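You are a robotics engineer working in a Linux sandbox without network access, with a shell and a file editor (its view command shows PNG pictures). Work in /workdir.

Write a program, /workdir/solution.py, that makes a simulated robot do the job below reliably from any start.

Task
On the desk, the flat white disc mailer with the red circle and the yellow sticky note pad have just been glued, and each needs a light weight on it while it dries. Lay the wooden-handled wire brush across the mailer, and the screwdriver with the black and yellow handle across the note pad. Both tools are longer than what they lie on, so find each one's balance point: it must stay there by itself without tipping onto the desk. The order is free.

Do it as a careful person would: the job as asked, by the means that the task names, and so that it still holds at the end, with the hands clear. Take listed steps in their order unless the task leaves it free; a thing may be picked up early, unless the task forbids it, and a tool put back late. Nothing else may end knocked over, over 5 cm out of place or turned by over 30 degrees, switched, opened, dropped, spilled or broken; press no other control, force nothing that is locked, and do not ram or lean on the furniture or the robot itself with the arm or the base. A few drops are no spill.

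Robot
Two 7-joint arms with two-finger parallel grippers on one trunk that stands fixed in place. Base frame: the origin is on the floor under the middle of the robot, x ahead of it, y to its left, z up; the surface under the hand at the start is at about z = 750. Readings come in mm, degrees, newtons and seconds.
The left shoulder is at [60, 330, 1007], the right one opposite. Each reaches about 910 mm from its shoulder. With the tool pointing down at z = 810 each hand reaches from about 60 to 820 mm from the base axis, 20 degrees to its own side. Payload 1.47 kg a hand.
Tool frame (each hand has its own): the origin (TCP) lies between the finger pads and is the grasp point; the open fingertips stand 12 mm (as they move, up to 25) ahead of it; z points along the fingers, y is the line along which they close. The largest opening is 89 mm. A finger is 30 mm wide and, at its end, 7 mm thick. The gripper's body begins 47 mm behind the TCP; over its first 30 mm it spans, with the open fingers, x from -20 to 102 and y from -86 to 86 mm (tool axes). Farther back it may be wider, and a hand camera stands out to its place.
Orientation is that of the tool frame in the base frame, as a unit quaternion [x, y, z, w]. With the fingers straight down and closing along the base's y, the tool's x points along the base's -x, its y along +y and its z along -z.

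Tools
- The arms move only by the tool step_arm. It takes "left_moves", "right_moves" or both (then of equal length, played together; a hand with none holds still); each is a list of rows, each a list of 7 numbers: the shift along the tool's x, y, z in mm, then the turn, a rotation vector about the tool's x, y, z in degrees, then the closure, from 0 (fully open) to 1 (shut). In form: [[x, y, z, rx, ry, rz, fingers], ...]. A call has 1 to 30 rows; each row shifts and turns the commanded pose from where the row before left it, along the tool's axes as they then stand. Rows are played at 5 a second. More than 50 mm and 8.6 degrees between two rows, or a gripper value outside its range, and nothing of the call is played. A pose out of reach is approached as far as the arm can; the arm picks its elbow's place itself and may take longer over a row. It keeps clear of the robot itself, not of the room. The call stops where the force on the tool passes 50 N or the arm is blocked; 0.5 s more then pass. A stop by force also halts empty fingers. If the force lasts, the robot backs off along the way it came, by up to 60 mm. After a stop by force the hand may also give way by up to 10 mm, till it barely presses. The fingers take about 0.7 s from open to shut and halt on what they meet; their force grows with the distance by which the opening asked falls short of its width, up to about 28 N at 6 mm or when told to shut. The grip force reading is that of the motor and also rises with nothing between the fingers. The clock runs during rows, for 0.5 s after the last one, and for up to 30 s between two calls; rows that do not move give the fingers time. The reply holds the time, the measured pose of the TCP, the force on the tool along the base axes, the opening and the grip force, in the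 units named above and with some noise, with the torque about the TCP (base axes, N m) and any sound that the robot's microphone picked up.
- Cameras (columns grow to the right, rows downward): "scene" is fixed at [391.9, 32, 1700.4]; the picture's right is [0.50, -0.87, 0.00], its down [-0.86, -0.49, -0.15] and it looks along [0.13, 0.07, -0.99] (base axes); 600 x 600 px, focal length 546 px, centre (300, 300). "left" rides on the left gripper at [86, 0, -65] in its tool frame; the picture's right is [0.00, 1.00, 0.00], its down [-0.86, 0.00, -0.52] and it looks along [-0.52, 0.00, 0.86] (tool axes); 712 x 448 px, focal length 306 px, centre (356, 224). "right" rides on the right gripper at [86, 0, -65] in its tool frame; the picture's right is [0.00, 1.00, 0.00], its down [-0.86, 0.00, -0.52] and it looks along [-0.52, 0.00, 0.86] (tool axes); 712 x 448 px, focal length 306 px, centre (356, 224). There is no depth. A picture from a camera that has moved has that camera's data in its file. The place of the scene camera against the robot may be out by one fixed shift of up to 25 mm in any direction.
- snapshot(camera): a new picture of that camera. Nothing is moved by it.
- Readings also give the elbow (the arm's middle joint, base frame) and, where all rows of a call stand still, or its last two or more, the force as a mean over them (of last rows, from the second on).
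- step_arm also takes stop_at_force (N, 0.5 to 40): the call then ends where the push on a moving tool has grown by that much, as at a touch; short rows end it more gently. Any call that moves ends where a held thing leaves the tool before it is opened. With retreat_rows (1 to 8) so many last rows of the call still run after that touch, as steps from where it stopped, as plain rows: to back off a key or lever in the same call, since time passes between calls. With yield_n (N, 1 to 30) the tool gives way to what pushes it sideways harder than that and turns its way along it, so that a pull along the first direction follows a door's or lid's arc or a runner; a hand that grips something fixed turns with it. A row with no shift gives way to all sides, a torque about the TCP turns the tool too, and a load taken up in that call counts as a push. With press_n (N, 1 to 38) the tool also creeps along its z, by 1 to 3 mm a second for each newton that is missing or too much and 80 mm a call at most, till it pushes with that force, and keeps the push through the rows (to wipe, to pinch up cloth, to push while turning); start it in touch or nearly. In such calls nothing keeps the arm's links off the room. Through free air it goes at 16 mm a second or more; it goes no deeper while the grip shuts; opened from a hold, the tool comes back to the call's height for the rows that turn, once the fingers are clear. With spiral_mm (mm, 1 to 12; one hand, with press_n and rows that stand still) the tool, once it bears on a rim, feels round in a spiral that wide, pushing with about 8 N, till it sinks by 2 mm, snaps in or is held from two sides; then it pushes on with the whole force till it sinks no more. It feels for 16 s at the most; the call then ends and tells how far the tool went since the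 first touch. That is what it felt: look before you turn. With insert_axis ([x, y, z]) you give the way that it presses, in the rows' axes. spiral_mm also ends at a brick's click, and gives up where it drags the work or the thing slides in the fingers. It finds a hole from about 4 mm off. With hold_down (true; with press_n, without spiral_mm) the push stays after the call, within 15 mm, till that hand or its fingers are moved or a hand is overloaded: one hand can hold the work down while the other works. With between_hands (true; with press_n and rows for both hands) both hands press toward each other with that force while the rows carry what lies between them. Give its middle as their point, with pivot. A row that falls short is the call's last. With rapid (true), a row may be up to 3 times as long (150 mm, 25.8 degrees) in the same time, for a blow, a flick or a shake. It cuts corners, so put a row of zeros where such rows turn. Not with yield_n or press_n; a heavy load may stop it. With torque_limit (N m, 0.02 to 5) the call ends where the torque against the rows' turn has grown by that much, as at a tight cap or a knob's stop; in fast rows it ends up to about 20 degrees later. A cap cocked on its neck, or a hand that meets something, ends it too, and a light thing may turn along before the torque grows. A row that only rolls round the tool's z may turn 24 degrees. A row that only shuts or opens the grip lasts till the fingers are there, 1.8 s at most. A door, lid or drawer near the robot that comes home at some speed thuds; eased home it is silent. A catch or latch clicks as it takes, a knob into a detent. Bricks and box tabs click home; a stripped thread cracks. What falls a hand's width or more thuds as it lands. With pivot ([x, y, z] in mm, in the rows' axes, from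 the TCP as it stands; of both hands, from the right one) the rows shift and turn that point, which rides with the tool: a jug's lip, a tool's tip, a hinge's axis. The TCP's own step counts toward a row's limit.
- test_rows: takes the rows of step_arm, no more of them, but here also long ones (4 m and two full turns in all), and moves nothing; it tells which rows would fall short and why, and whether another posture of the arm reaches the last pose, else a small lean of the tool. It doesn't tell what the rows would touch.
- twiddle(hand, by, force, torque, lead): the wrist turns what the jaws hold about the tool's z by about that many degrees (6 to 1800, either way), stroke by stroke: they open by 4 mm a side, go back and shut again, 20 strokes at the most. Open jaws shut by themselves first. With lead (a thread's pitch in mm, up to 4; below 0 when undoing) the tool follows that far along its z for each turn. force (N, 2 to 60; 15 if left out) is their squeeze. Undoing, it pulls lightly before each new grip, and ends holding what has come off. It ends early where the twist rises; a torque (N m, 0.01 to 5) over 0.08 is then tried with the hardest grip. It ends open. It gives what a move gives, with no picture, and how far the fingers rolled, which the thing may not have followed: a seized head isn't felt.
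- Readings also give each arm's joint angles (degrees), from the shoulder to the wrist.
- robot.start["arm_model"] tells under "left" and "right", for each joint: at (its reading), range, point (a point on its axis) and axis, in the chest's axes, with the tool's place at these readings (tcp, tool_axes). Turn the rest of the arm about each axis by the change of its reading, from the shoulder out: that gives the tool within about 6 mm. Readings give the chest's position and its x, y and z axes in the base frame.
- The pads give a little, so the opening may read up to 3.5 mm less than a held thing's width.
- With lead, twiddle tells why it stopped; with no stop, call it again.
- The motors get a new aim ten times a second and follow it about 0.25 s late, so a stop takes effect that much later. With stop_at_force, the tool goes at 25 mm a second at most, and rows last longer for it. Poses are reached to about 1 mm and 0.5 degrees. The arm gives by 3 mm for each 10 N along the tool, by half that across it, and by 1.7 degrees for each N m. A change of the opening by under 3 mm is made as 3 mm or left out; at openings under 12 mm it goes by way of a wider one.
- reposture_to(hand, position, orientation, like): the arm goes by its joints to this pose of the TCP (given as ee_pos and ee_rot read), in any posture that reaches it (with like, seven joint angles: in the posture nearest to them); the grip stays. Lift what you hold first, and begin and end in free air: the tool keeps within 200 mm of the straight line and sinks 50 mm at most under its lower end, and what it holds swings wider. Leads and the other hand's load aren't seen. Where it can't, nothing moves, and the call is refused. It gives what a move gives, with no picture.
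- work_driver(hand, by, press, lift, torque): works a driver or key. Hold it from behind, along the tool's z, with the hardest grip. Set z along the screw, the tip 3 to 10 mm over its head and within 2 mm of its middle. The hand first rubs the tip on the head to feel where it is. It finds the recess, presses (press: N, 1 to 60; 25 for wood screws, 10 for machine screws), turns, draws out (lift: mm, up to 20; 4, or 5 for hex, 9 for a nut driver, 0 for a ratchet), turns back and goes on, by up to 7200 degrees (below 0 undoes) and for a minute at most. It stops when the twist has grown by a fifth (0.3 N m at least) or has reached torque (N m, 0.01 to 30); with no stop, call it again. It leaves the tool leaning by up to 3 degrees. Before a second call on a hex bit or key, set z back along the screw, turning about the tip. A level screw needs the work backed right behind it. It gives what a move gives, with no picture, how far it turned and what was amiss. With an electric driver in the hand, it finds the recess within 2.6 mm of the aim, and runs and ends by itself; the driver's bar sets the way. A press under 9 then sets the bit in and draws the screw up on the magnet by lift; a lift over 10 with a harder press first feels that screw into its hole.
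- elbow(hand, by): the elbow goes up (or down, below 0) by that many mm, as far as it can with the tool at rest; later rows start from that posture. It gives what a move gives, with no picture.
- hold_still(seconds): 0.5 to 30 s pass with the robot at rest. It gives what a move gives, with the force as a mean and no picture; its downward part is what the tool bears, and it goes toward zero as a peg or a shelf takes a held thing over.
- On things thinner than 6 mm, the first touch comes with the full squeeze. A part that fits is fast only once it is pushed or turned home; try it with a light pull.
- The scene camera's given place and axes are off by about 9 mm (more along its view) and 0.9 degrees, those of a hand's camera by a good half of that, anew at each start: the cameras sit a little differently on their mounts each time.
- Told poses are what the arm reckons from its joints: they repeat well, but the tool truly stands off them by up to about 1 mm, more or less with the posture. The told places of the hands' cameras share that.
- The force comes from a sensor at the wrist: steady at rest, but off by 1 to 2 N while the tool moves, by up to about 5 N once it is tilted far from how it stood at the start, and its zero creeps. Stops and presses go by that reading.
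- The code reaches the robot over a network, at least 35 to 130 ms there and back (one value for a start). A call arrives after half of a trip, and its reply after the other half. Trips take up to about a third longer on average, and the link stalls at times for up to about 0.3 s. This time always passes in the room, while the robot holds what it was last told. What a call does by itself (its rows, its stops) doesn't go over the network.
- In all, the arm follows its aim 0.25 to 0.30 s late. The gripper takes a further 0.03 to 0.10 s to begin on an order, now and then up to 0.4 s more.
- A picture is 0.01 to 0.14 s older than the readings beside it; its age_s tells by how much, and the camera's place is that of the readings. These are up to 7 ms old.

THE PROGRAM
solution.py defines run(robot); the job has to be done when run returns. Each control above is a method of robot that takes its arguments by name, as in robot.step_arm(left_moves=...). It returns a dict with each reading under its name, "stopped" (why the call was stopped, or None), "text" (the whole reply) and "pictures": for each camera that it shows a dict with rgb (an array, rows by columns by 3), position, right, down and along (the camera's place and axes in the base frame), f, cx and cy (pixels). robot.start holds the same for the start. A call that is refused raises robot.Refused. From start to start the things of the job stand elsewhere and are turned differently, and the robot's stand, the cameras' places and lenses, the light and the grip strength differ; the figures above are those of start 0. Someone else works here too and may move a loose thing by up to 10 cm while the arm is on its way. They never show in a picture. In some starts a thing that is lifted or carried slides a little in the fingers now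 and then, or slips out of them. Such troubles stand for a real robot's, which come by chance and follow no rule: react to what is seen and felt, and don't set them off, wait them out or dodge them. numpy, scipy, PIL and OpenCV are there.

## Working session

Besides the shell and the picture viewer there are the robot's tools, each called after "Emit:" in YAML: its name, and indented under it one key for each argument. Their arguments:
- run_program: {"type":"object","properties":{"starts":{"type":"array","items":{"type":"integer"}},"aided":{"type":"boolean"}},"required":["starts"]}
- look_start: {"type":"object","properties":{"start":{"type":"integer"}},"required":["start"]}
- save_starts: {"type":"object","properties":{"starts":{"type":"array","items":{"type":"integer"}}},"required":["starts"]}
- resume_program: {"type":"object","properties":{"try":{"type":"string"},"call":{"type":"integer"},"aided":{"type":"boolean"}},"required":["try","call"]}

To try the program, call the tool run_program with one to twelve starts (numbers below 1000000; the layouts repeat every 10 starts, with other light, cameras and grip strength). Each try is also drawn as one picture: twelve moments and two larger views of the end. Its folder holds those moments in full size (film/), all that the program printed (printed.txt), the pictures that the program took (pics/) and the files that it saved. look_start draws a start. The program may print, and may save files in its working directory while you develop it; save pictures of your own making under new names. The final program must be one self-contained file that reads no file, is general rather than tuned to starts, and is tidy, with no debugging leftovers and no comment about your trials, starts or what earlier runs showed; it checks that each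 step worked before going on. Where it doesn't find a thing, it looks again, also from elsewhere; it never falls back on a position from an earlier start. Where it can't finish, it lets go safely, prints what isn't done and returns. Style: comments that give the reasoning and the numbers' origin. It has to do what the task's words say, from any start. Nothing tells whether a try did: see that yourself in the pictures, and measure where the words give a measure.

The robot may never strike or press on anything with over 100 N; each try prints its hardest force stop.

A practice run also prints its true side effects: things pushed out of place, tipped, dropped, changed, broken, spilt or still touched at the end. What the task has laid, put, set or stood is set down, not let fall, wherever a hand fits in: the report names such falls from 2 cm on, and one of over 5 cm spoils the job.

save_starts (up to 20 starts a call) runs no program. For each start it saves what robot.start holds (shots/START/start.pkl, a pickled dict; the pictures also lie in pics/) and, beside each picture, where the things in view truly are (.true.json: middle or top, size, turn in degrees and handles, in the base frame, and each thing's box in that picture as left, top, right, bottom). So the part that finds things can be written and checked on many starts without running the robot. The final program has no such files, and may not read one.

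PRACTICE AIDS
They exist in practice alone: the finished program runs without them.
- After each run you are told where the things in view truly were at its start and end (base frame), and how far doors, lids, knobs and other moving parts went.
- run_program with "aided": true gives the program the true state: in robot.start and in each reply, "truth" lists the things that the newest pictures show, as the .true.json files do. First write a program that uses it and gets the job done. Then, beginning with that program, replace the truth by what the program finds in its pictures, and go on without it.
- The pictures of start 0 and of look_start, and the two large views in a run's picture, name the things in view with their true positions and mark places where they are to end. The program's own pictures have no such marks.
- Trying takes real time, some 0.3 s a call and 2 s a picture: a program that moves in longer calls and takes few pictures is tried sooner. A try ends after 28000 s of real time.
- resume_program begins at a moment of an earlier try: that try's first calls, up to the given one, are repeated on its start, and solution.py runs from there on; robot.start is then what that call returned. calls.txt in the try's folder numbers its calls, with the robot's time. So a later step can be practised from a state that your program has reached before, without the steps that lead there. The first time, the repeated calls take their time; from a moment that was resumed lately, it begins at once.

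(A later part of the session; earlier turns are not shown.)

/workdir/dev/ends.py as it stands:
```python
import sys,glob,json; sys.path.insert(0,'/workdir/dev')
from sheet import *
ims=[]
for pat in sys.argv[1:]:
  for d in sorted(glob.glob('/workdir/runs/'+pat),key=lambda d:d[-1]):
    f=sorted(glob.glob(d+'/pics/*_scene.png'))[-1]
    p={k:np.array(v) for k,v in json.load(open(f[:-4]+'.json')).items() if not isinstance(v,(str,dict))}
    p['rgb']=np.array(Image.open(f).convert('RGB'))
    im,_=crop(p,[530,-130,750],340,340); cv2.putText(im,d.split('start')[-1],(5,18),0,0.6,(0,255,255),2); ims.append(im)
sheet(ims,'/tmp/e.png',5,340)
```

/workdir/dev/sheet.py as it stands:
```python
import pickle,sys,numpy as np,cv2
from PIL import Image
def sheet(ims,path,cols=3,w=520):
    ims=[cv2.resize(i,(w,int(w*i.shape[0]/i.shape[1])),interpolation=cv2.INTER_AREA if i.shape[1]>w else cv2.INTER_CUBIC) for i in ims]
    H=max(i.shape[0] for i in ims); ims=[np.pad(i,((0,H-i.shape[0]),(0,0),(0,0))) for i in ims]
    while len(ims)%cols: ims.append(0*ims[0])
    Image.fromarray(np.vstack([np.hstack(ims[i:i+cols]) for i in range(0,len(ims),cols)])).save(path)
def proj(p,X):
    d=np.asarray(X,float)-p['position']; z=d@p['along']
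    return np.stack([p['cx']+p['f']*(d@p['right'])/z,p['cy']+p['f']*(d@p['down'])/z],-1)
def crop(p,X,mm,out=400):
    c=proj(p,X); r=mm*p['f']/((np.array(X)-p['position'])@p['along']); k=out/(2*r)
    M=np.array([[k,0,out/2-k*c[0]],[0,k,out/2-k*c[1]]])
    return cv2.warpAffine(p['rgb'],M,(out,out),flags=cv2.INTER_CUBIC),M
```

View /tmp/s.png

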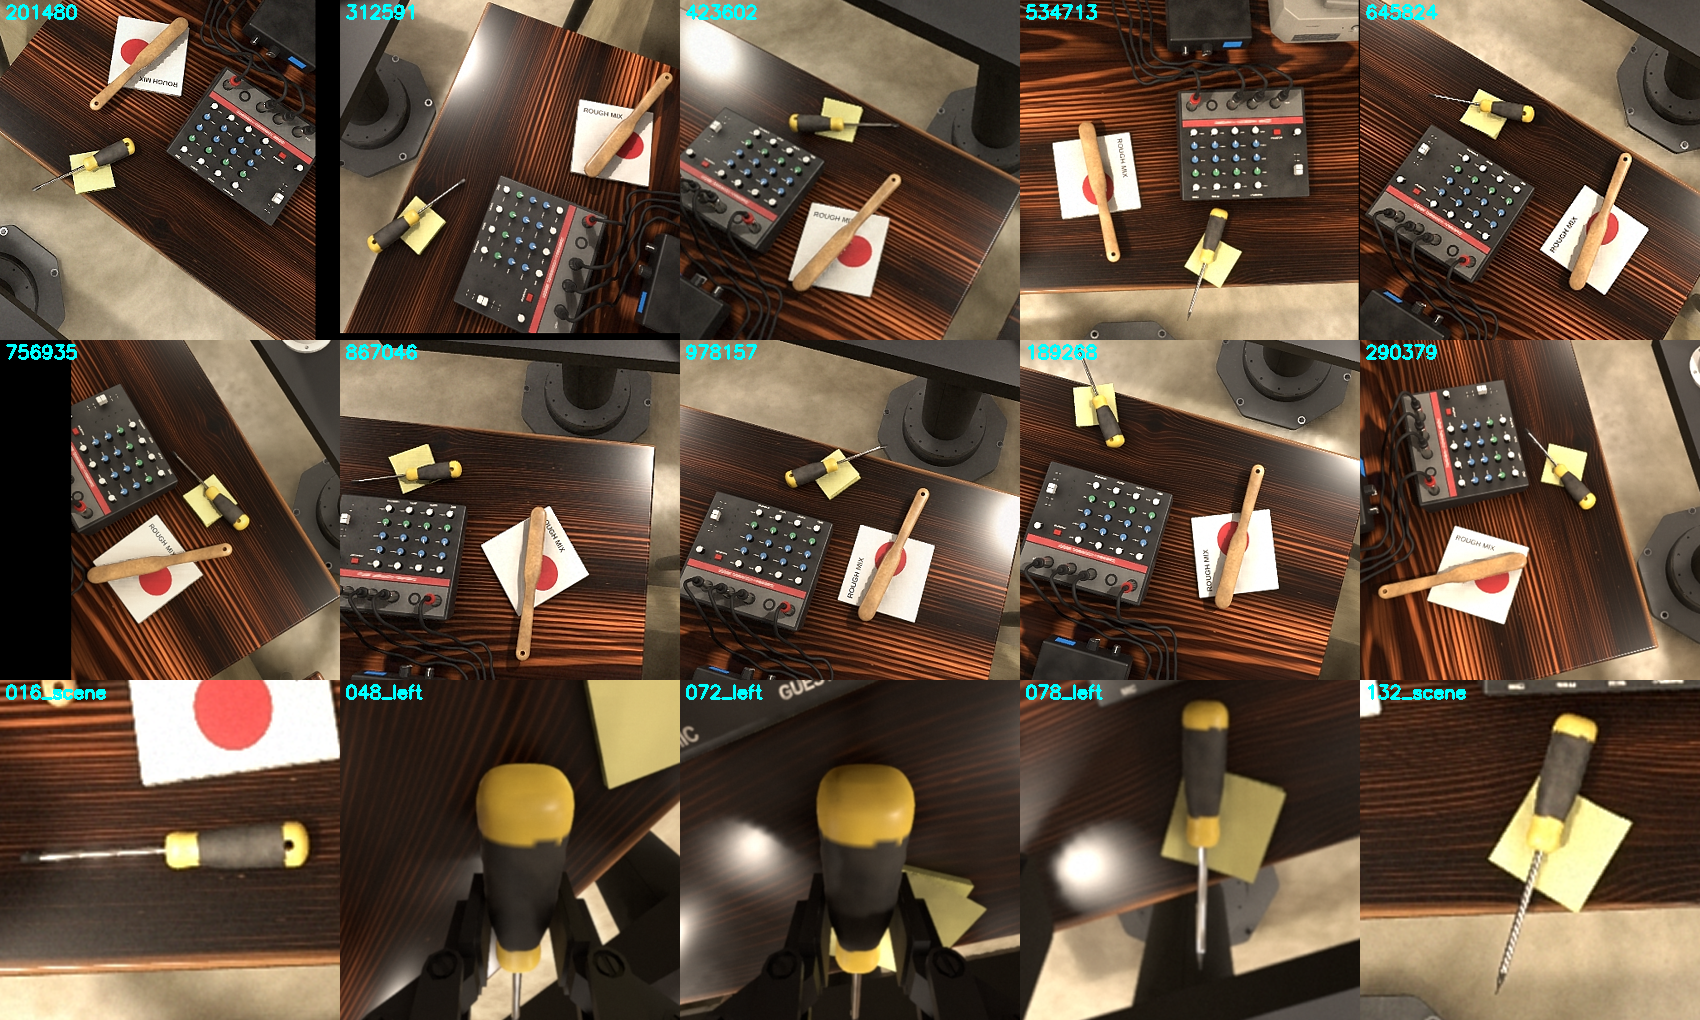

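Emit:
run_program:
  starts: [305110,416221,527332,638443,749554,850665,961776,172887,283998,394009]

```text
start 305110: the program ran to its end; ended at 169 s after 106 calls; force stops 0; side effects: none; picture: runs/037_start305110/film.png
truly, at the start (base frame, mm): flat screwdriver middle [469.0, 165.0, 765.0], turned 92.0 degrees; sticky note pad middle [448.0, -13.0, 753.0], turned -44.0 degrees; wire brush middle [742.0, 184.0, 770.0], turned -10.0 degrees; disc mailer middle [712.0, 30.0, 756.0], turned 116.0 degrees; audio mixer deck pan knob middle [608.0, -206.0, 791.0], turned to 135.0 degrees (shut 0.0, open 270.0); audio mixer deck level knob middle [583.0, -206.0, 788.0], turned to 0.0 degrees (shut 0.0, open 270.0); audio mixer guest pan knob middle [608.0, -168.0, 791.0], turned to 135.0 degrees (shut 0.0, open 270.0); audio mixer guest level knob middle [583.0, -168.0, 788.0], turned to 0.0 degrees (shut 0.0, open 270.0); audio mixer deck bass knob middle [633.0, -206.0, 794.0], turned to 135.0 degrees (shut 0.0, open 270.0); audio mixer guest bass knob middle [633.0, -168.0, 794.0], turned to 135.0 degrees (shut 0.0, open 270.0); audio mixer computer pan knob middle [608.0, -244.0, 791.0], turned to 135.0 degrees (shut 0.0, open 270.0); audio mixer computer level knob middle [583.0, -244.0, 788.0], turned to 135.0 degrees (shut 0.0, open 270.0); audio mixer mic pan knob middle [608.0, -130.0, 791.0], turned to 135.0 degrees (shut 0.0, open 270.0); audio mixer mic level knob middle [583.0, -130.0, 788.0], turned to 0.0 degrees (shut 0.0, open 270.0); audio mixer deck treble knob middle [659.0, -206.0, 797.0], turned to 135.0 degrees (shut 0.0, open 270.0); audio mixer computer bass knob middle [633.0, -244.0, 794.0], turned to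 135.0 degrees (shut 0.0, open 270.0)
truly, at the end (base frame, mm): flat screwdriver middle [445.0, 6.0, 771.0], turned 149.0 degrees; sticky note pad middle [448.0, -13.0, 753.0], turned -44.0 degrees; wire brush middle [674.0, 38.0, 782.0], turned -10.0 degrees; disc mailer middle [712.0, 30.0, 756.0], turned 116.0 degrees
truly, parts that move: audio mixer deck pan knob turns from 0 (shut) to 270 (open) degrees: 135 at the start, 135 to 135 on the way, 135 at the end; audio mixer deck level knob turns from 0 (shut) to 270 (open) degrees: 0 at the start, 0 to 0 on the way, 0 at the end; audio mixer guest pan knob turns from 0 (shut) to 270 (open) degrees: 135 at the start, 135 to 135 on the way, 135 at the end; audio mixer guest level knob turns from 0 (shut) to 270 (open) degrees: 0 at the start, 0 to 0 on the way, 0 at the end; audio mixer deck bass knob turns from 0 (shut) to 270 (open) degrees: 135 at the start, 135 to 135 on the way, 135 at the end; audio mixer guest bass knob turns from 0 (shut) to 270 (open) degrees: 135 at the start, 135 to 135 on the way, 135 at the end; audio mixer computer pan knob turns from 0 (shut) to 270 (open) degrees: 135 at the start, 135 to 135 on the way, 135 at the end; audio mixer computer level knob turns from 0 (shut) to 270 (open) degrees: 135 at the start, 135 to 135 on the way, 135 at the end
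Done: the screwdriver across the note pad.
Done: the wire brush across the disc mailer.

start 416221: the program ran to its end; ended at 169 s after 101 calls; force stops 0; side effects: none; picture: runs/037_start416221/film.png
truly, at the start (base frame, mm): flat screwdriver middle [389.0, 116.0, 765.0], turned 81.0 degrees; sticky note pad middle [400.0, -300.0, 753.0], turned 73.0 degrees; wire brush middle [506.0, 99.0, 770.0], turned -114.0 degrees; disc mailer middle [697.0, -8.0, 756.0], turned 11.0 degrees; audio mixer deck pan knob middle [558.0, -256.0, 791.0], turned to 135.0 degrees (shut 0.0, open 270.0); audio mixer guest pan knob middle [558.0, -218.0, 791.0], turned to 135.0 degrees (shut 0.0, open 270.0); audio mixer deck bass knob middle [583.0, -256.0, 794.0], turned to 135.0 degrees (shut 0.0, open 270.0); audio mixer guest bass knob middle [583.0, -218.0, 794.0], turned to 135.0 degrees (shut 0.0, open 270.0); audio mixer deck level knob middle [533.0, -256.0, 788.0], turned to 0.0 degrees (shut 0.0, open 270.0); audio mixer guest level knob middle [533.0, -218.0, 788.0], turned to 0.0 degrees (shut 0.0, open 270.0); audio mixer deck treble knob middle [609.0, -256.0, 797.0], turned to 135.0 degrees (shut 0.0, open 270.0); audio mixer guest treble knob middle [609.0, -218.0, 797.0], turned to 135.0 degrees (shut 0.0, open 270.0); audio mixer computer pan knob middle [558.0, -294.0, 791.0], turned to 135.0 degrees (shut 0.0, open 270.0); audio mixer computer bass knob middle [583.0, -294.0, 794.0], turned to 135.0 degrees (shut 0.0, open 270.0); audio mixer mic pan knob middle [558.0, -180.0, 791.0], turned to 135.0 degrees (shut 0.0, open 270.0); audio mixer computer level knob middle [533.0, -294.0, 788.0], turned to 135.0 degrees (shut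 0.0, open 270.0)
truly, at the end (base frame, mm): flat screwdriver middle [397.0, -273.0, 771.0], turned 67.0 degrees; sticky note pad middle [400.0, -300.0, 753.0], turned 73.0 degrees; wire brush middle [710.0, 27.0, 782.0], turned -110.0 degrees; disc mailer middle [697.0, -8.0, 756.0], turned 11.0 degrees; remote control power key middle [664.0, 373.0, 976.0], slid to -0.0 (shut 0.0, open 3.0); audio mixer main fader middle [559.0, -372.0, 792.0], slid to 30.0 (shut 0.0, open 60.0); audio mixer computer level knob middle [533.0, -294.0, 788.0], turned to 135.0 degrees (shut 0.0, open 270.0); audio mixer computer pan knob middle [558.0, -294.0, 791.0], turned to 135.0 degrees (shut 0.0, open 270.0); audio mixer deck level knob middle [533.0, -256.0, 788.0], turned to 0.0 degrees (shut 0.0, open 270.0); remote control input key middle [701.0, 366.0, 976.0], slid to -0.0 (shut 0.0, open 3.0); audio mixer computer bass knob middle [583.0, -294.0, 794.0], turned to 135.0 degrees (shut 0.0, open 270.0); audio mixer deck pan knob middle [558.0, -256.0, 791.0], turned to 135.0 degrees (shut 0.0, open 270.0)
truly, parts that move: audio mixer deck pan knob turns from 0 (shut) to 270 (open) degrees: 135 at the start, 135 to 135 on the way, 135 at the end; audio mixer guest pan knob turns from 0 (shut) to 270 (open) degrees: 135 at the start, 135 to 135 on the way, 135 at the end; audio mixer deck bass knob turns from 0 (shut) to 270 (open) degrees: 135 at the start, 135 to 135 on the way, 135 at the end; audio mixer guest bass knob turns from 0 (shut) to 270 (open) degrees: 135 at the start, 135 to 135 on the way, 135 at the end; audio mixer deck level knob turns from 0 (shut) to 270 (open) degrees: 0 at the start, 0 to 0 on the way, 0 at the end; audio mixer guest level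 knob turns from 0 (shut) to 270 (open) degrees: 0 at the start, 0 to 0 on the way, 0 at the end; audio mixer deck treble knob turns from 0 (shut) to 270 (open) degrees: 135 at the start, 135 to 135 on the way, 135 at the end; audio mixer guest treble knob turns from 0 (shut) to 270 (open) degrees: 135 at the start, 135 to 135 on the way, 135 at the end
Done: the screwdriver across the note pad.
Done: the wire brush across the disc mailer.

start 527332: the program ran to its end; ended at 184 s after 113 calls; force stops 0; side effects: none; picture: runs/037_start527332/film.png
truly, at the start (base frame, mm): flat screwdriver middle [483.0, 131.0, 765.0], turned -173.0 degrees; sticky note pad middle [469.0, -189.0, 753.0], turned -74.0 degrees; wire brush middle [803.0, 134.0, 770.0], turned -9.0 degrees; disc mailer middle [689.0, -41.0, 756.0], turned 108.0 degrees; remote control power key middle [714.0, 373.0, 976.0], slid to -0.0 (shut 0.0, open 3.0); audio mixer mic level knob middle [583.0, -180.0, 788.0], turned to 0.0 degrees (shut 0.0, open 270.0); audio mixer guest level knob middle [583.0, -218.0, 788.0], turned to 0.0 degrees (shut 0.0, open 270.0); audio mixer mic pan knob middle [608.0, -180.0, 791.0], turned to 135.0 degrees (shut 0.0, open 270.0); audio mixer deck level knob middle [583.0, -256.0, 788.0], turned to 0.0 degrees (shut 0.0, open 270.0); audio mixer guest pan knob middle [608.0, -218.0, 791.0], turned to 135.0 degrees (shut 0.0, open 270.0); remote control input key middle [751.0, 366.0, 976.0], slid to -0.0 (shut 0.0, open 3.0); audio mixer mic bass knob middle [633.0, -180.0, 794.0], turned to 135.0 degrees (shut 0.0, open 270.0); audio mixer deck pan knob middle [608.0, -256.0, 791.0], turned to 135.0 degrees (shut 0.0, open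 270.0); audio mixer computer level knob middle [583.0, -294.0, 788.0], turned to 135.0 degrees (shut 0.0, open 270.0); audio mixer guest bass knob middle [633.0, -218.0, 794.0], turned to 135.0 degrees (shut 0.0, open 270.0); audio mixer mic treble knob middle [659.0, -180.0, 797.0], turned to 135.0 degrees (shut 0.0, open 270.0)
truly, at the end (base frame, mm): flat screwdriver middle [477.0, -167.0, 768.0], turned 117.0 degrees; sticky note pad middle [469.0, -189.0, 753.0], turned -74.0 degrees; wire brush middle [656.0, -36.0, 782.0], turned -10.0 degrees; disc mailer middle [689.0, -41.0, 756.0], turned 108.0 degrees; audio mixer main fader middle [609.0, -372.0, 792.0], slid to 30.0 (shut 0.0, open 60.0); audio mixer computer level knob middle [583.0, -294.0, 788.0], turned to 135.0 degrees (shut 0.0, open 270.0)
truly, parts that move: remote control power key slides from 0 (shut) to 3 (open) mm: -0 at the start, -0 to -0 on the way, -0 at the end; audio mixer mic level knob turns from 0 (shut) to 270 (open) degrees: 0 at the start, 0 to 0 on the way, 0 at the end; audio mixer guest level knob turns from 0 (shut) to 270 (open) degrees: 0 at the start, 0 to 0 on the way, 0 at the end; audio mixer mic pan knob turns from 0 (shut) to 270 (open) degrees: 135 at the start, 135 to 135 on the way, 135 at the end; audio mixer deck level knob turns from 0 (shut) to 270 (open) degrees: 0 at the start, 0 to 0 on the way, 0 at the end; audio mixer guest pan knob turns from 0 (shut) to 270 (open) degrees: 135 at the start, 135 to 135 on the way, 135 at the end; remote control input key slides from 0 (shut) to 3 (open) mm: -0 at the start, -0 to -0 on the way, -0 at the end; audio mixer mic bass knob turns from 0 (shut) to 270 (open) degrees: 135 at the start, 135 to 135 on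 the way, 135 at the end
Done: the screwdriver across the note pad.
Done: the wire brush across the disc mailer.

start 638443: the program ran to its end; ended at 160 s after 98 calls; force stops 0; side effects: none; picture: runs/037_start638443/film.png
truly, at the start (base frame, mm): flat screwdriver middle [387.0, 106.0, 765.0], turned 91.0 degrees; sticky note pad middle [351.0, -159.0, 753.0], turned -34.0 degrees; wire brush middle [629.0, 202.0, 770.0], turned 11.0 degrees; disc mailer middle [521.0, 54.0, 756.0], turned -174.0 degrees; audio mixer guest level knob middle [483.0, -168.0, 788.0], turned to 0.0 degrees (shut 0.0, open 270.0); audio mixer mic level knob middle [483.0, -130.0, 788.0], turned to 0.0 degrees (shut 0.0, open 270.0); audio mixer guest pan knob middle [508.0, -168.0, 791.0], turned to 135.0 degrees (shut 0.0, open 270.0); audio mixer deck level knob middle [483.0, -206.0, 788.0], turned to 0.0 degrees (shut 0.0, open 270.0); audio mixer mic pan knob middle [508.0, -130.0, 791.0], turned to 135.0 degrees (shut 0.0, open 270.0); audio mixer deck pan knob middle [508.0, -206.0, 791.0], turned to 135.0 degrees (shut 0.0, open 270.0); audio mixer guest bass knob middle [533.0, -168.0, 794.0], turned to 135.0 degrees (shut 0.0, open 270.0); audio mixer mic bass knob middle [533.0, -130.0, 794.0], turned to 135.0 degrees (shut 0.0, open 270.0); audio mixer deck bass knob middle [533.0, -206.0, 794.0], turned to 135.0 degrees (shut 0.0, open 270.0); audio mixer computer level knob middle [483.0, -244.0, 788.0], turned to 135.0 degrees (shut 0.0, open 270.0); audio mixer computer pan knob middle [508.0, -244.0, 791.0], turned to 135.0 degrees (shut 0.0, open 270.0); audio mixer guest treble knob middle [559.0, -168.0, 797.0], turned to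 135.0 degrees (shut 0.0, open 270.0)
truly, at the end (base frame, mm): flat screwdriver middle [342.0, -140.0, 771.0], turned 160.0 degrees; sticky note pad middle [351.0, -159.0, 753.0], turned -34.0 degrees; wire brush middle [484.0, 47.0, 782.0], turned 10.0 degrees; disc mailer middle [521.0, 54.0, 756.0], turned -174.0 degrees; remote control power key middle [614.0, 423.0, 976.0], slid to -0.0 (shut 0.0, open 3.0); remote control input key middle [651.0, 416.0, 976.0], slid to -0.0 (shut 0.0, open 3.0); audio mixer main fader middle [509.0, -322.0, 792.0], slid to 30.0 (shut 0.0, open 60.0); audio mixer computer level knob middle [483.0, -244.0, 788.0], turned to 135.0 degrees (shut 0.0, open 270.0); remote control louder key middle [685.0, 410.0, 976.0], slid to -0.0 (shut 0.0, open 3.0); audio mixer computer pan knob middle [508.0, -244.0, 791.0], turned to 135.0 degrees (shut 0.0, open 270.0); remote control middle [685.0, 410.0, 963.0], turned 80.0 degrees; audio mixer phones knob middle [579.0, -322.0, 799.0], turned to 0.0 degrees (shut 0.0, open 270.0); audio mixer deck level knob middle [483.0, -206.0, 788.0], turned to 0.0 degrees (shut 0.0, open 270.0); audio mixer computer bass knob middle [533.0, -244.0, 794.0], turned to 135.0 degrees (shut 0.0, open 270.0); audio mixer deck pan knob middle [508.0, -206.0, 791.0], turned to 135.0 degrees (shut 0.0, open 270.0); audio mixer phantom key middle [582.0, -287.0, 796.0], slid to -0.0 (shut 0.0, open 3.0)
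truly, parts that move: audio mixer guest level knob turns from 0 (shut) to 270 (open) degrees: 0 at the start, 0 to 0 on the way, 0 at the end; audio mixer mic level knob turns from 0 (shut) to 270 (open) degrees: 0 at the start, 0 to 0 on the way, 0 at the end; audio mixer guest pan knob turns from 0 (shut) to 270 (open) degrees: 135 at the start, 135 to 135 on the way, 135 at the end; audio mixer deck level knob turns from 0 (shut) to 270 (open) degrees: 0 at the start, 0 to 0 on the way, 0 at the end; audio mixer mic pan knob turns from 0 (shut) to 270 (open) degrees: 135 at the start, 135 to 135 on the way, 135 at the end; audio mixer deck pan knob turns from 0 (shut) to 270 (open) degrees: 135 at the start, 135 to 135 on the way, 135 at the end; audio mixer guest bass knob turns from 0 (shut) to 270 (open) degrees: 135 at the start, 135 to 135 on the way, 135 at the end; audio mixer mic bass knob turns from 0 (shut) to 270 (open) degrees: 135 at the start, 135 to 135 on the way, 135 at the end
Done: the screwdriver across the note pad.
Done: the wire brush across the disc mailer.

start 749554: the program ran to its end; ended at 181 s after 116 calls; force stops 0; side effects: none; picture: runs/037_start749554/film.png
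truly, at the start (base frame, mm): flat screwdriver middle [442.0, 39.0, 765.0], turned -110.0 degrees; sticky note pad middle [488.0, -270.0, 753.0], turned 95.0 degrees; wire brush middle [775.0, 186.0, 770.0], turned 7.0 degrees; disc mailer middle [586.0, 41.0, 756.0], turned 177.0 degrees; audio mixer guest level knob middle [583.0, -168.0, 788.0], turned to 0.0 degrees (shut 0.0, open 270.0); audio mixer deck level knob middle [583.0, -206.0, 788.0], turned to 0.0 degrees (shut 0.0, open 270.0); audio mixer mic level knob middle [583.0, -130.0, 788.0], turned to 0.0 degrees (shut 0.0, open 270.0); audio mixer computer level knob middle [583.0, -244.0, 788.0], turned to 135.0 degrees (shut 0.0, open 270.0); audio mixer guest pan knob middle [608.0, -168.0, 791.0], turned to 135.0 degrees (shut 0.0, open 270.0); audio mixer deck pan knob middle [608.0, -206.0, 791.0], turned to 135.0 degrees (shut 0.0, open 270.0); audio mixer mic pan knob middle [608.0, -130.0, 791.0], turned to 135.0 degrees (shut 0.0, open 270.0); audio mixer computer pan knob middle [608.0, -244.0, 791.0], turned to 135.0 degrees (shut 0.0, open 270.0); audio mixer guest bass knob middle [633.0, -168.0, 794.0], turned to 135.0 degrees (shut 0.0, open 270.0); audio mixer deck bass knob middle [633.0, -206.0, 794.0], turned to 135.0 degrees (shut 0.0, open 270.0); audio mixer mic bass knob middle [633.0, -130.0, 794.0], turned to 135.0 degrees (shut 0.0, open 270.0); audio mixer computer bass knob middle [633.0, -244.0, 794.0], turned to 135.0 degrees (shut 0.0, open 270.0)
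truly, at the end (base frame, mm): flat screwdriver middle [482.0, -288.0, 771.0], turned -70.0 degrees; sticky note pad middle [488.0, -270.0, 753.0], turned 95.0 degrees; wire brush middle [551.0, 35.0, 782.0], turned 10.0 degrees; disc mailer middle [586.0, 41.0, 756.0], turned 177.0 degrees; remote control power key middle [714.0, 423.0, 976.0], slid to -0.0 (shut 0.0, open 3.0)
truly, parts that move: audio mixer guest level knob turns from 0 (shut) to 270 (open) degrees: 0 at the start, 0 to 0 on the way, 0 at the end; audio mixer deck level knob turns from 0 (shut) to 270 (open) degrees: 0 at the start, 0 to 0 on the way, 0 at the end; audio mixer mic level knob turns from 0 (shut) to 270 (open) degrees: 0 at the start, 0 to 0 on the way, 0 at the end; audio mixer computer level knob turns from 0 (shut) to 270 (open) degrees: 135 at the start, 135 to 135 on the way, 135 at the end; audio mixer guest pan knob turns from 0 (shut) to 270 (open) degrees: 135 at the start, 135 to 135 on the way, 135 at the end; audio mixer deck pan knob turns from 0 (shut) to 270 (open) degrees: 135 at the start, 135 to 135 on the way, 135 at the end; audio mixer mic pan knob turns from 0 (shut) to 270 (open) degrees: 135 at the start, 135 to 135 on the way, 135 at the end; audio mixer computer pan knob turns from 0 (shut) to 270 (open) degrees: 135 at the start, 135 to 135 on the way, 135 at the end
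Done: the screwdriver across the note pad.
Done: the wire brush across the disc mailer.

start 850665: the program ran to its end; ended at 311 s after 179 calls; force stops 0; side effects: none; picture: runs/037_start850665/film.png
truly, at the start (base frame, mm): flat screwdriver middle [339.0, 66.0, 765.0], turned -70.0 degrees; sticky note pad middle [428.0, -96.0, 753.0], turned 98.0 degrees; wire brush middle [624.0, 147.0, 770.0], turned -6.0 degrees; disc mailer middle [597.0, -41.0, 756.0], turned 97.0 degrees; remote control middle [685.0, 360.0, 963.0], turned 80.0 degrees; audio mixer mic level knob middle [483.0, -180.0, 788.0], turned to 0.0 degrees (shut 0.0, open 270.0); audio mixer mic pan knob middle [508.0, -180.0, 791.0], turned to 135.0 degrees (shut 0.0, open 270.0); audio mixer guest level knob middle [483.0, -218.0, 788.0], turned to 0.0 degrees (shut 0.0, open 270.0); audio mixer mic bass knob middle [533.0, -180.0, 794.0], turned to 135.0 degrees (shut 0.0, open 270.0); audio mixer guest pan knob middle [508.0, -218.0, 791.0], turned to 135.0 degrees (shut 0.0, open 270.0); audio mixer deck level knob middle [483.0, -256.0, 788.0], turned to 0.0 degrees (shut 0.0, open 270.0); audio mixer guest bass knob middle [533.0, -218.0, 794.0], turned to 135.0 degrees (shut 0.0, open 270.0); audio mixer mic treble knob middle [559.0, -180.0, 797.0], turned to 135.0 degrees (shut 0.0, open 270.0); audio mixer deck pan knob middle [508.0, -256.0, 791.0], turned to 135.0 degrees (shut 0.0, open 270.0); audio mixer guest treble knob middle [559.0, -218.0, 797.0], turned to 135.0 degrees (shut 0.0, open 270.0); audio mixer mic gain knob middle [584.0, -180.0, 800.0], turned to 0.0 degrees (shut 0.0, open 270.0)
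truly, at the end (base frame, mm): flat screwdriver middle [419.0, -115.0, 771.0], turned -77.0 degrees; sticky note pad middle [429.0, -96.0, 753.0], turned 98.0 degrees; wire brush middle [568.0, -30.0, 782.0], turned -20.0 degrees; disc mailer middle [597.0, -41.0, 756.0], turned 97.0 degrees; audio mixer main fader middle [509.0, -372.0, 792.0], slid to 30.0 (shut 0.0, open 60.0); audio mixer computer level knob middle [483.0, -294.0, 788.0], turned to 135.0 degrees (shut 0.0, open 270.0); audio mixer computer pan knob middle [508.0, -294.0, 791.0], turned to 135.0 degrees (shut 0.0, open 270.0); audio mixer deck level knob middle [483.0, -256.0, 788.0], turned to 0.0 degrees (shut 0.0, open 270.0); audio mixer computer bass knob middle [533.0, -294.0, 794.0], turned to 135.0 degrees (shut 0.0, open 270.0); audio mixer deck pan knob middle [508.0, -256.0, 791.0], turned to 135.0 degrees (shut 0.0, open 270.0); audio mixer phones knob middle [579.0, -372.0, 799.0], turned to 0.0 degrees (shut 0.0, open 270.0); audio mixer guest level knob middle [483.0, -218.0, 788.0], turned to 0.0 degrees (shut 0.0, open 270.0); audio mixer computer treble knob middle [559.0, -294.0, 797.0], turned to 135.0 degrees (shut 0.0, open 270.0); audio mixer deck bass knob middle [533.0, -256.0, 794.0], turned to 135.0 degrees (shut 0.0, open 270.0); audio mixer phantom key middle [582.0, -337.0, 796.0], slid to -0.0 (shut 0.0, open 3.0); remote control middle [685.0, 360.0, 963.0], turned 80.0 degrees
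truly, parts that move: audio mixer mic level knob turns from 0 (shut) to 270 (open) degrees: 0 at the start, 0 to 0 on the way, 0 at the end; audio mixer mic pan knob turns from 0 (shut) to 270 (open) degrees: 135 at the start, 135 to 135 on the way, 135 at the end; audio mixer guest level knob turns from 0 (shut) to 270 (open) degrees: 0 at the start, 0 to 0 on the way, 0 at the end; audio mixer mic bass knob turns from 0 (shut) to 270 (open) degrees: 135 at the start, 135 to 135 on the way, 135 at the end; audio mixer guest pan knob turns from 0 (shut) to 270 (open) degrees: 135 at the start, 135 to 135 on the way, 135 at the end; audio mixer deck level knob turns from 0 (shut) to 270 (open) degrees: 0 at the start, 0 to 0 on the way, 0 at the end; audio mixer guest bass knob turns from 0 (shut) to 270 (open) degrees: 135 at the start, 135 to 135 on the way, 135 at the end; audio mixer mic treble knob turns from 0 (shut) to 270 (open) degrees: 135 at the start, 135 to 135 on the way, 135 at the end
Setback: the left hand did not arrive (stopped in row 4 (left hand): the held thing left the tool; the commanded pose is now the measured one).
Setback: the left hand did not arrive (stopped in row 4 (left hand): the held thing left the tool; the commanded pose is now the measured one).
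Setback: the wire brush slid in the fingers.
Done: the screwdriver across the note pad.
Done: the wire brush across the disc mailer.

start 961776: the program ran to its end; ended at 187 s after 117 calls; force stops 0; side effects: none; picture: runs/037_start961776/film.png
truly, at the start (base frame, mm): flat screwdriver middle [396.0, -21.0, 765.0], turned 79.0 degrees; sticky note pad middle [446.0, -320.0, 753.0], turned -62.0 degrees; wire brush middle [719.0, 117.0, 770.0], turned -179.0 degrees; disc mailer middle [599.0, -67.0, 756.0], turned 36.0 degrees; audio mixer deck level knob middle [533.0, -306.0, 788.0], turned to 0.0 degrees (shut 0.0, open 270.0); audio mixer computer level knob middle [533.0, -344.0, 788.0], turned to 135.0 degrees (shut 0.0, open 270.0); audio mixer deck pan knob middle [558.0, -306.0, 791.0], turned to 135.0 degrees (shut 0.0, open 270.0); audio mixer computer pan knob middle [558.0, -344.0, 791.0], turned to 135.0 degrees (shut 0.0, open 270.0); audio mixer guest level knob middle [533.0, -268.0, 788.0], turned to 0.0 degrees (shut 0.0, open 270.0); audio mixer guest pan knob middle [558.0, -268.0, 791.0], turned to 135.0 degrees (shut 0.0, open 270.0); audio mixer deck bass knob middle [583.0, -306.0, 794.0], turned to 135.0 degrees (shut 0.0, open 270.0); audio mixer computer bass knob middle [583.0, -344.0, 794.0], turned to 135.0 degrees (shut 0.0, open 270.0); audio mixer mic level knob middle [533.0, -230.0, 788.0], turned to 0.0 degrees (shut 0.0, open 270.0); audio mixer guest bass knob middle [583.0, -268.0, 794.0], turned to 135.0 degrees (shut 0.0, open 270.0); audio mixer mic pan knob middle [558.0, -230.0, 791.0], turned to 135.0 degrees (shut 0.0, open 270.0); audio mixer deck treble knob middle [609.0,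 -306.0, 797.0], turned to 135.0 degrees (shut 0.0, open 270.0)
truly, at the end (base frame, mm): flat screwdriver middle [462.0, -332.0, 771.0], turned -78.0 degrees; sticky note pad middle [446.0, -320.0, 753.0], turned -62.0 degrees; wire brush middle [635.0, -65.0, 782.0], turned 180.0 degrees; disc mailer middle [599.0, -67.0, 756.0], turned 36.0 degrees; audio mixer computer level knob middle [533.0, -344.0, 788.0], turned to 135.0 degrees (shut 0.0, open 270.0); audio mixer main fader middle [559.0, -422.0, 792.0], slid to 30.0 (shut 0.0, open 60.0); audio mixer deck level knob middle [533.0, -306.0, 788.0], turned to 0.0 degrees (shut 0.0, open 270.0); audio mixer computer pan knob middle [558.0, -344.0, 791.0], turned to 135.0 degrees (shut 0.0, open 270.0); remote control power key middle [664.0, 323.0, 976.0], slid to -0.0 (shut 0.0, open 3.0); audio mixer deck pan knob middle [558.0, -306.0, 791.0], turned to 135.0 degrees (shut 0.0, open 270.0); audio mixer guest level knob middle [533.0, -268.0, 788.0], turned to 0.0 degrees (shut 0.0, open 270.0); audio mixer computer bass knob middle [583.0, -344.0, 794.0], turned to 135.0 degrees (shut 0.0, open 270.0); audio mixer guest pan knob middle [558.0, -268.0, 791.0], turned to 135.0 degrees (shut 0.0, open 270.0); audio mixer deck bass knob middle [583.0, -306.0, 794.0], turned to 135.0 degrees (shut 0.0, open 270.0); audio mixer mic level knob middle [533.0, -230.0, 788.0], turned to 0.0 degrees (shut 0.0, open 270.0); audio mixer computer treble knob middle [609.0, -344.0, 797.0], turned to 135.0 degrees (shut 0.0, open 270.0)
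truly, parts that move: audio mixer deck level knob turns from 0 (shut) to 270 (open) degrees: 0 at the start, 0 to 0 on the way, 0 at the end; audio mixer computer level knob turns from 0 (shut) to 270 (open) degrees: 135 at the start, 135 to 135 on the way, 135 at the end; audio mixer deck pan knob turns from 0 (shut) to 270 (open) degrees: 135 at the start, 135 to 135 on the way, 135 at the end; audio mixer computer pan knob turns from 0 (shut) to 270 (open) degrees: 135 at the start, 135 to 135 on the way, 135 at the end; audio mixer guest level knob turns from 0 (shut) to 270 (open) degrees: 0 at the start, 0 to 0 on the way, 0 at the end; audio mixer guest pan knob turns from 0 (shut) to 270 (open) degrees: 135 at the start, 135 to 135 on the way, 135 at the end; audio mixer deck bass knob turns from 0 (shut) to 270 (open) degrees: 135 at the start, 135 to 135 on the way, 135 at the end; audio mixer computer bass knob turns from 0 (shut) to 270 (open) degrees: 135 at the start, 135 to 135 on the way, 135 at the end
Done: the screwdriver across the note pad.
Done: the wire brush across the disc mailer.

start 172887: the program ran to its end; ended at 178 s after 108 calls; force stops 0; side effects: none; picture: runs/037_start172887/film.png
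truly, at the start (base frame, mm): flat screwdriver middle [470.0, 30.0, 765.0], turned 90.0 degrees; sticky note pad middle [461.0, -188.0, 753.0], turned 143.0 degrees; wire brush middle [706.0, 94.0, 770.0], turned -9.0 degrees; disc mailer middle [622.0, -32.0, 756.0], turned 180.0 degrees; audio mixer guest level knob middle [583.0, -218.0, 788.0], turned to 0.0 degrees (shut 0.0, open 270.0); audio mixer mic level knob middle [583.0, -180.0, 788.0], turned to 0.0 degrees (shut 0.0, open 270.0); audio mixer deck level knob middle [583.0, -256.0, 788.0], turned to 0.0 degrees (shut 0.0, open 270.0); audio mixer guest pan knob middle [608.0, -218.0, 791.0], turned to 135.0 degrees (shut 0.0, open 270.0); audio mixer mic pan knob middle [608.0, -180.0, 791.0], turned to 135.0 degrees (shut 0.0, open 270.0); audio mixer computer level knob middle [583.0, -294.0, 788.0], turned to 135.0 degrees (shut 0.0, open 270.0); audio mixer deck pan knob middle [608.0, -256.0, 791.0], turned to 135.0 degrees (shut 0.0, open 270.0); audio mixer computer pan knob middle [608.0, -294.0, 791.0], turned to 135.0 degrees (shut 0.0, open 270.0); audio mixer guest bass knob middle [633.0, -218.0, 794.0], turned to 135.0 degrees (shut 0.0, open 270.0); audio mixer mic bass knob middle [633.0, -180.0, 794.0], turned to 135.0 degrees (shut 0.0, open 270.0); audio mixer deck bass knob middle [633.0, -256.0, 794.0], turned to 135.0 degrees (shut 0.0, open 270.0); audio mixer computer bass knob middle [633.0, -294.0, 794.0], turned to 135.0 degrees (shut 0.0, open 270.0)
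truly, at the end (base frame, mm): flat screwdriver middle [444.0, -186.0, 771.0], turned 127.0 degrees; sticky note pad middle [461.0, -188.0, 753.0], turned 143.0 degrees; wire brush middle [584.0, -27.0, 782.0], turned -10.0 degrees; disc mailer middle [622.0, -32.0, 756.0], turned 180.0 degrees; audio mixer main fader middle [609.0, -372.0, 792.0], slid to 30.0 (shut 0.0, open 60.0); audio mixer computer level knob middle [583.0, -294.0, 788.0], turned to 135.0 degrees (shut 0.0, open 270.0)
truly, parts that move: audio mixer guest level knob turns from 0 (shut) to 270 (open) degrees: 0 at the start, 0 to 0 on the way, 0 at the end; audio mixer mic level knob turns from 0 (shut) to 270 (open) degrees: 0 at the start, 0 to 0 on the way, 0 at the end; audio mixer deck level knob turns from 0 (shut) to 270 (open) degrees: 0 at the start, 0 to 0 on the way, 0 at the end; audio mixer guest pan knob turns from 0 (shut) to 270 (open) degrees: 135 at the start, 135 to 135 on the way, 135 at the end; audio mixer mic pan knob turns from 0 (shut) to 270 (open) degrees: 135 at the start, 135 to 135 on the way, 135 at the end; audio mixer computer level knob turns from 0 (shut) to 270 (open) degrees: 135 at the start, 135 to 135 on the way, 135 at the end; audio mixer deck pan knob turns from 0 (shut) to 270 (open) degrees: 135 at the start, 135 to 135 on the way, 135 at the end; audio mixer computer pan knob turns from 0 (shut) to 270 (open) degrees: 135 at the start, 135 to 135 on the way, 135 at the end
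Done: the screwdriver across the note pad.
Done: the wire brush across the disc mailer.

start 283998: the program ran to its end; ended at 218 s after 133 calls; force stops 0; side effects: none; picture: runs/037_start283998/film.png
truly, at the start (base frame, mm): flat screwdriver middle [405.0, -58.0, 765.0], turned -82.0 degrees; sticky note pad middle [387.0, -350.0, 753.0], turned 23.0 degrees; wire brush middle [616.0, 156.0, 770.0], turned 0.0 degrees; disc mailer middle [588.0, -15.0, 756.0], turned -158.0 degrees; audio mixer deck level knob middle [533.0, -256.0, 788.0], turned to 0.0 degrees (shut 0.0, open 270.0); audio mixer guest level knob middle [533.0, -218.0, 788.0], turned to 0.0 degrees (shut 0.0, open 270.0); audio mixer computer level knob middle [533.0, -294.0, 788.0], turned to 135.0 degrees (shut 0.0, open 270.0); audio mixer mic level knob middle [533.0, -180.0, 788.0], turned to 0.0 degrees (shut 0.0, open 270.0); audio mixer deck pan knob middle [558.0, -256.0, 791.0], turned to 135.0 degrees (shut 0.0, open 270.0); audio mixer guest pan knob middle [558.0, -218.0, 791.0], turned to 135.0 degrees (shut 0.0, open 270.0); audio mixer computer pan knob middle [558.0, -294.0, 791.0], turned to 135.0 degrees (shut 0.0, open 270.0); audio mixer mic pan knob middle [558.0, -180.0, 791.0], turned to 135.0 degrees (shut 0.0, open 270.0); audio mixer deck bass knob middle [583.0, -256.0, 794.0], turned to 135.0 degrees (shut 0.0, open 270.0); audio mixer guest bass knob middle [583.0, -218.0, 794.0], turned to 135.0 degrees (shut 0.0, open 270.0); audio mixer computer bass knob middle [583.0, -294.0, 794.0], turned to 135.0 degrees (shut 0.0, open 270.0); audio mixer mic bass knob middle [583.0, -180.0, 794.0], turned to 135.0 degrees (shut 0.0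, open 270.0)
truly, at the end (base frame, mm): flat screwdriver middle [368.0, -345.0, 771.0], turned -142.0 degrees; sticky note pad middle [387.0, -350.0, 753.0], turned 23.0 degrees; wire brush middle [556.0, -15.0, 782.0], turned 0.0 degrees; disc mailer middle [588.0, -15.0, 756.0], turned -158.0 degrees; audio mixer main fader middle [559.0, -372.0, 792.0], slid to 30.0 (shut 0.0, open 60.0); audio mixer computer level knob middle [533.0, -294.0, 788.0], turned to 135.0 degrees (shut 0.0, open 270.0); audio mixer computer pan knob middle [558.0, -294.0, 791.0], turned to 135.0 degrees (shut 0.0, open 270.0); audio mixer deck level knob middle [533.0, -256.0, 788.0], turned to 0.0 degrees (shut 0.0, open 270.0); audio mixer computer bass knob middle [583.0, -294.0, 794.0], turned to 135.0 degrees (shut 0.0, open 270.0); audio mixer deck pan knob middle [558.0, -256.0, 791.0], turned to 135.0 degrees (shut 0.0, open 270.0)
truly, parts that move: audio mixer deck level knob turns from 0 (shut) to 270 (open) degrees: 0 at the start, 0 to 0 on the way, 0 at the end; audio mixer guest level knob turns from 0 (shut) to 270 (open) degrees: 0 at the start, 0 to 0 on the way, 0 at the end; audio mixer computer level knob turns from 0 (shut) to 270 (open) degrees: 135 at the start, 135 to 135 on the way, 135 at the end; audio mixer mic level knob turns from 0 (shut) to 270 (open) degrees: 0 at the start, 0 to 0 on the way, 0 at the end; audio mixer deck pan knob turns from 0 (shut) to 270 (open) degrees: 135 at the start, 135 to 135 on the way, 135 at the end; audio mixer guest pan knob turns from 0 (shut) to 270 (open) degrees: 135 at the start, 135 to 135 on the way, 135 at the end; audio mixer computer pan knob turns from 0 (shut) to 270 (open) degrees: 135 at the start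, 135 to 135 on the way, 135 at the end; audio mixer mic pan knob turns from 0 (shut) to 270 (open) degrees: 135 at the start, 135 to 135 on the way, 135 at the end
Setback: the right hand did not arrive (stopped in row 6 (right hand): the held thing left the tool; the commanded pose is now the measured one).
Done: the screwdriver across the note pad.
Done: the wire brush across the disc mailer.

start 394009: the program ran to its end; ended at 215 s after 132 calls; force stops 0; side effects: none; picture: runs/037_start394009/film.png
truly, at the start (base frame, mm): flat screwdriver middle [420.0, 30.0, 765.0], turned 90.0 degrees; sticky note pad middle [437.0, -184.0, 753.0], turned -26.0 degrees; wire brush middle [729.0, 125.0, 770.0], turned -179.0 degrees; disc mailer middle [643.0, -13.0, 756.0], turned 149.0 degrees; audio mixer mic level knob middle [533.0, -180.0, 788.0], turned to 0.0 degrees (shut 0.0, open 270.0); audio mixer guest level knob middle [533.0, -218.0, 788.0], turned to 0.0 degrees (shut 0.0, open 270.0); audio mixer mic pan knob middle [558.0, -180.0, 791.0], turned to 135.0 degrees (shut 0.0, open 270.0); audio mixer guest pan knob middle [558.0, -218.0, 791.0], turned to 135.0 degrees (shut 0.0, open 270.0); audio mixer mic bass knob middle [583.0, -180.0, 794.0], turned to 135.0 degrees (shut 0.0, open 270.0); audio mixer deck level knob middle [533.0, -256.0, 788.0], turned to 0.0 degrees (shut 0.0, open 270.0); audio mixer guest bass knob middle [583.0, -218.0, 794.0], turned to 135.0 degrees (shut 0.0, open 270.0); audio mixer deck pan knob middle [558.0, -256.0, 791.0], turned to 135.0 degrees (shut 0.0, open 270.0); audio mixer mic treble knob middle [609.0, -180.0, 797.0], turned to 135.0 degrees (shut 0.0, open 270.0); remote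 control middle [735.0, 360.0, 963.0], turned 80.0 degrees; audio mixer computer level knob middle [533.0, -294.0, 788.0], turned to 135.0 degrees (shut 0.0, open 270.0); audio mixer deck bass knob middle [583.0, -256.0, 794.0], turned to 135.0 degrees (shut 0.0, open 270.0)
truly, at the end (base frame, mm): flat screwdriver middle [452.0, -186.0, 771.0], turned -68.0 degrees; sticky note pad middle [437.0, -185.0, 753.0], turned -26.0 degrees; wire brush middle [682.0, -11.0, 782.0], turned 180.0 degrees; disc mailer middle [643.0, -13.0, 756.0], turned 149.0 degrees; audio mixer main fader middle [559.0, -372.0, 792.0], slid to 30.0 (shut 0.0, open 60.0); audio mixer computer level knob middle [533.0, -294.0, 788.0], turned to 135.0 degrees (shut 0.0, open 270.0); audio mixer computer pan knob middle [558.0, -294.0, 791.0], turned to 135.0 degrees (shut 0.0, open 270.0); audio mixer deck level knob middle [533.0, -256.0, 788.0], turned to 0.0 degrees (shut 0.0, open 270.0); audio mixer computer bass knob middle [583.0, -294.0, 794.0], turned to 135.0 degrees (shut 0.0, open 270.0); audio mixer deck pan knob middle [558.0, -256.0, 791.0], turned to 135.0 degrees (shut 0.0, open 270.0)
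truly, parts that move: audio mixer mic level knob turns from 0 (shut) to 270 (open) degrees: 0 at the start, 0 to 0 on the way, 0 at the end; audio mixer guest level knob turns from 0 (shut) to 270 (open) degrees: 0 at the start, 0 to 0 on the way, 0 at the end; audio mixer mic pan knob turns from 0 (shut) to 270 (open) degrees: 135 at the start, 135 to 135 on the way, 135 at the end; audio mixer guest pan knob turns from 0 (shut) to 270 (open) degrees: 135 at the start, 135 to 135 on the way, 135 at the end; audio mixer mic bass knob turns from 0 (shut) to 270 (open) degrees: 135 at the start, 135 to 135 on the way, 135 at the end; audio mixer deck level knob turns from 0 (shut) to 270 (open) degrees: 0 at the start, 0 to 0 on the way, 0 at the end; audio mixer guest bass knob turns from 0 (shut) to 270 (open) degrees: 135 at the start, 135 to 135 on the way, 135 at the end; audio mixer deck pan knob turns from 0 (shut) to 270 (open) degrees: 135 at the start, 135 to 135 on the way, 135 at the end
Done: the screwdriver across the note pad.
Done: the wire brush across the disc mailer.
```

```bash
cd /workdir && cmp solution.py dev/main_v8.py && echo same && python3 dev/ends.py '037_*' && ls runs | grep '^037' && for s in 850665 283998 527332; do echo "== $s"; cat runs/037_start$s/printed.txt; done
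```

```text
same
037_start172887
037_start283998
037_start305110
037_start394009
037_start416221
037_start527332
037_start638443
037_start749554
037_start850665
037_start961776
== 850665
Setback: the left hand did not arrive (stopped in row 4 (left hand): the held thing left the tool; the commanded pose is now the measured one).
Setback: the left hand did not arrive (stopped in row 4 (left hand): the held thing left the tool; the commanded pose is now the measured one).
Setback: the wire brush slid in the fingers.
Done: the screwdriver across the note pad.
Done: the wire brush across the disc mailer.
== 283998
Setback: the right hand did not arrive (stopped in row 6 (right hand): the held thing left the tool; the commanded pose is now the measured one).
Done: the screwdriver across the note pad.
Done: the wire brush across the disc mailer.
== 527332
Done: the screwdriver across the note pad.
Done: the wire brush across the disc mailer.
```

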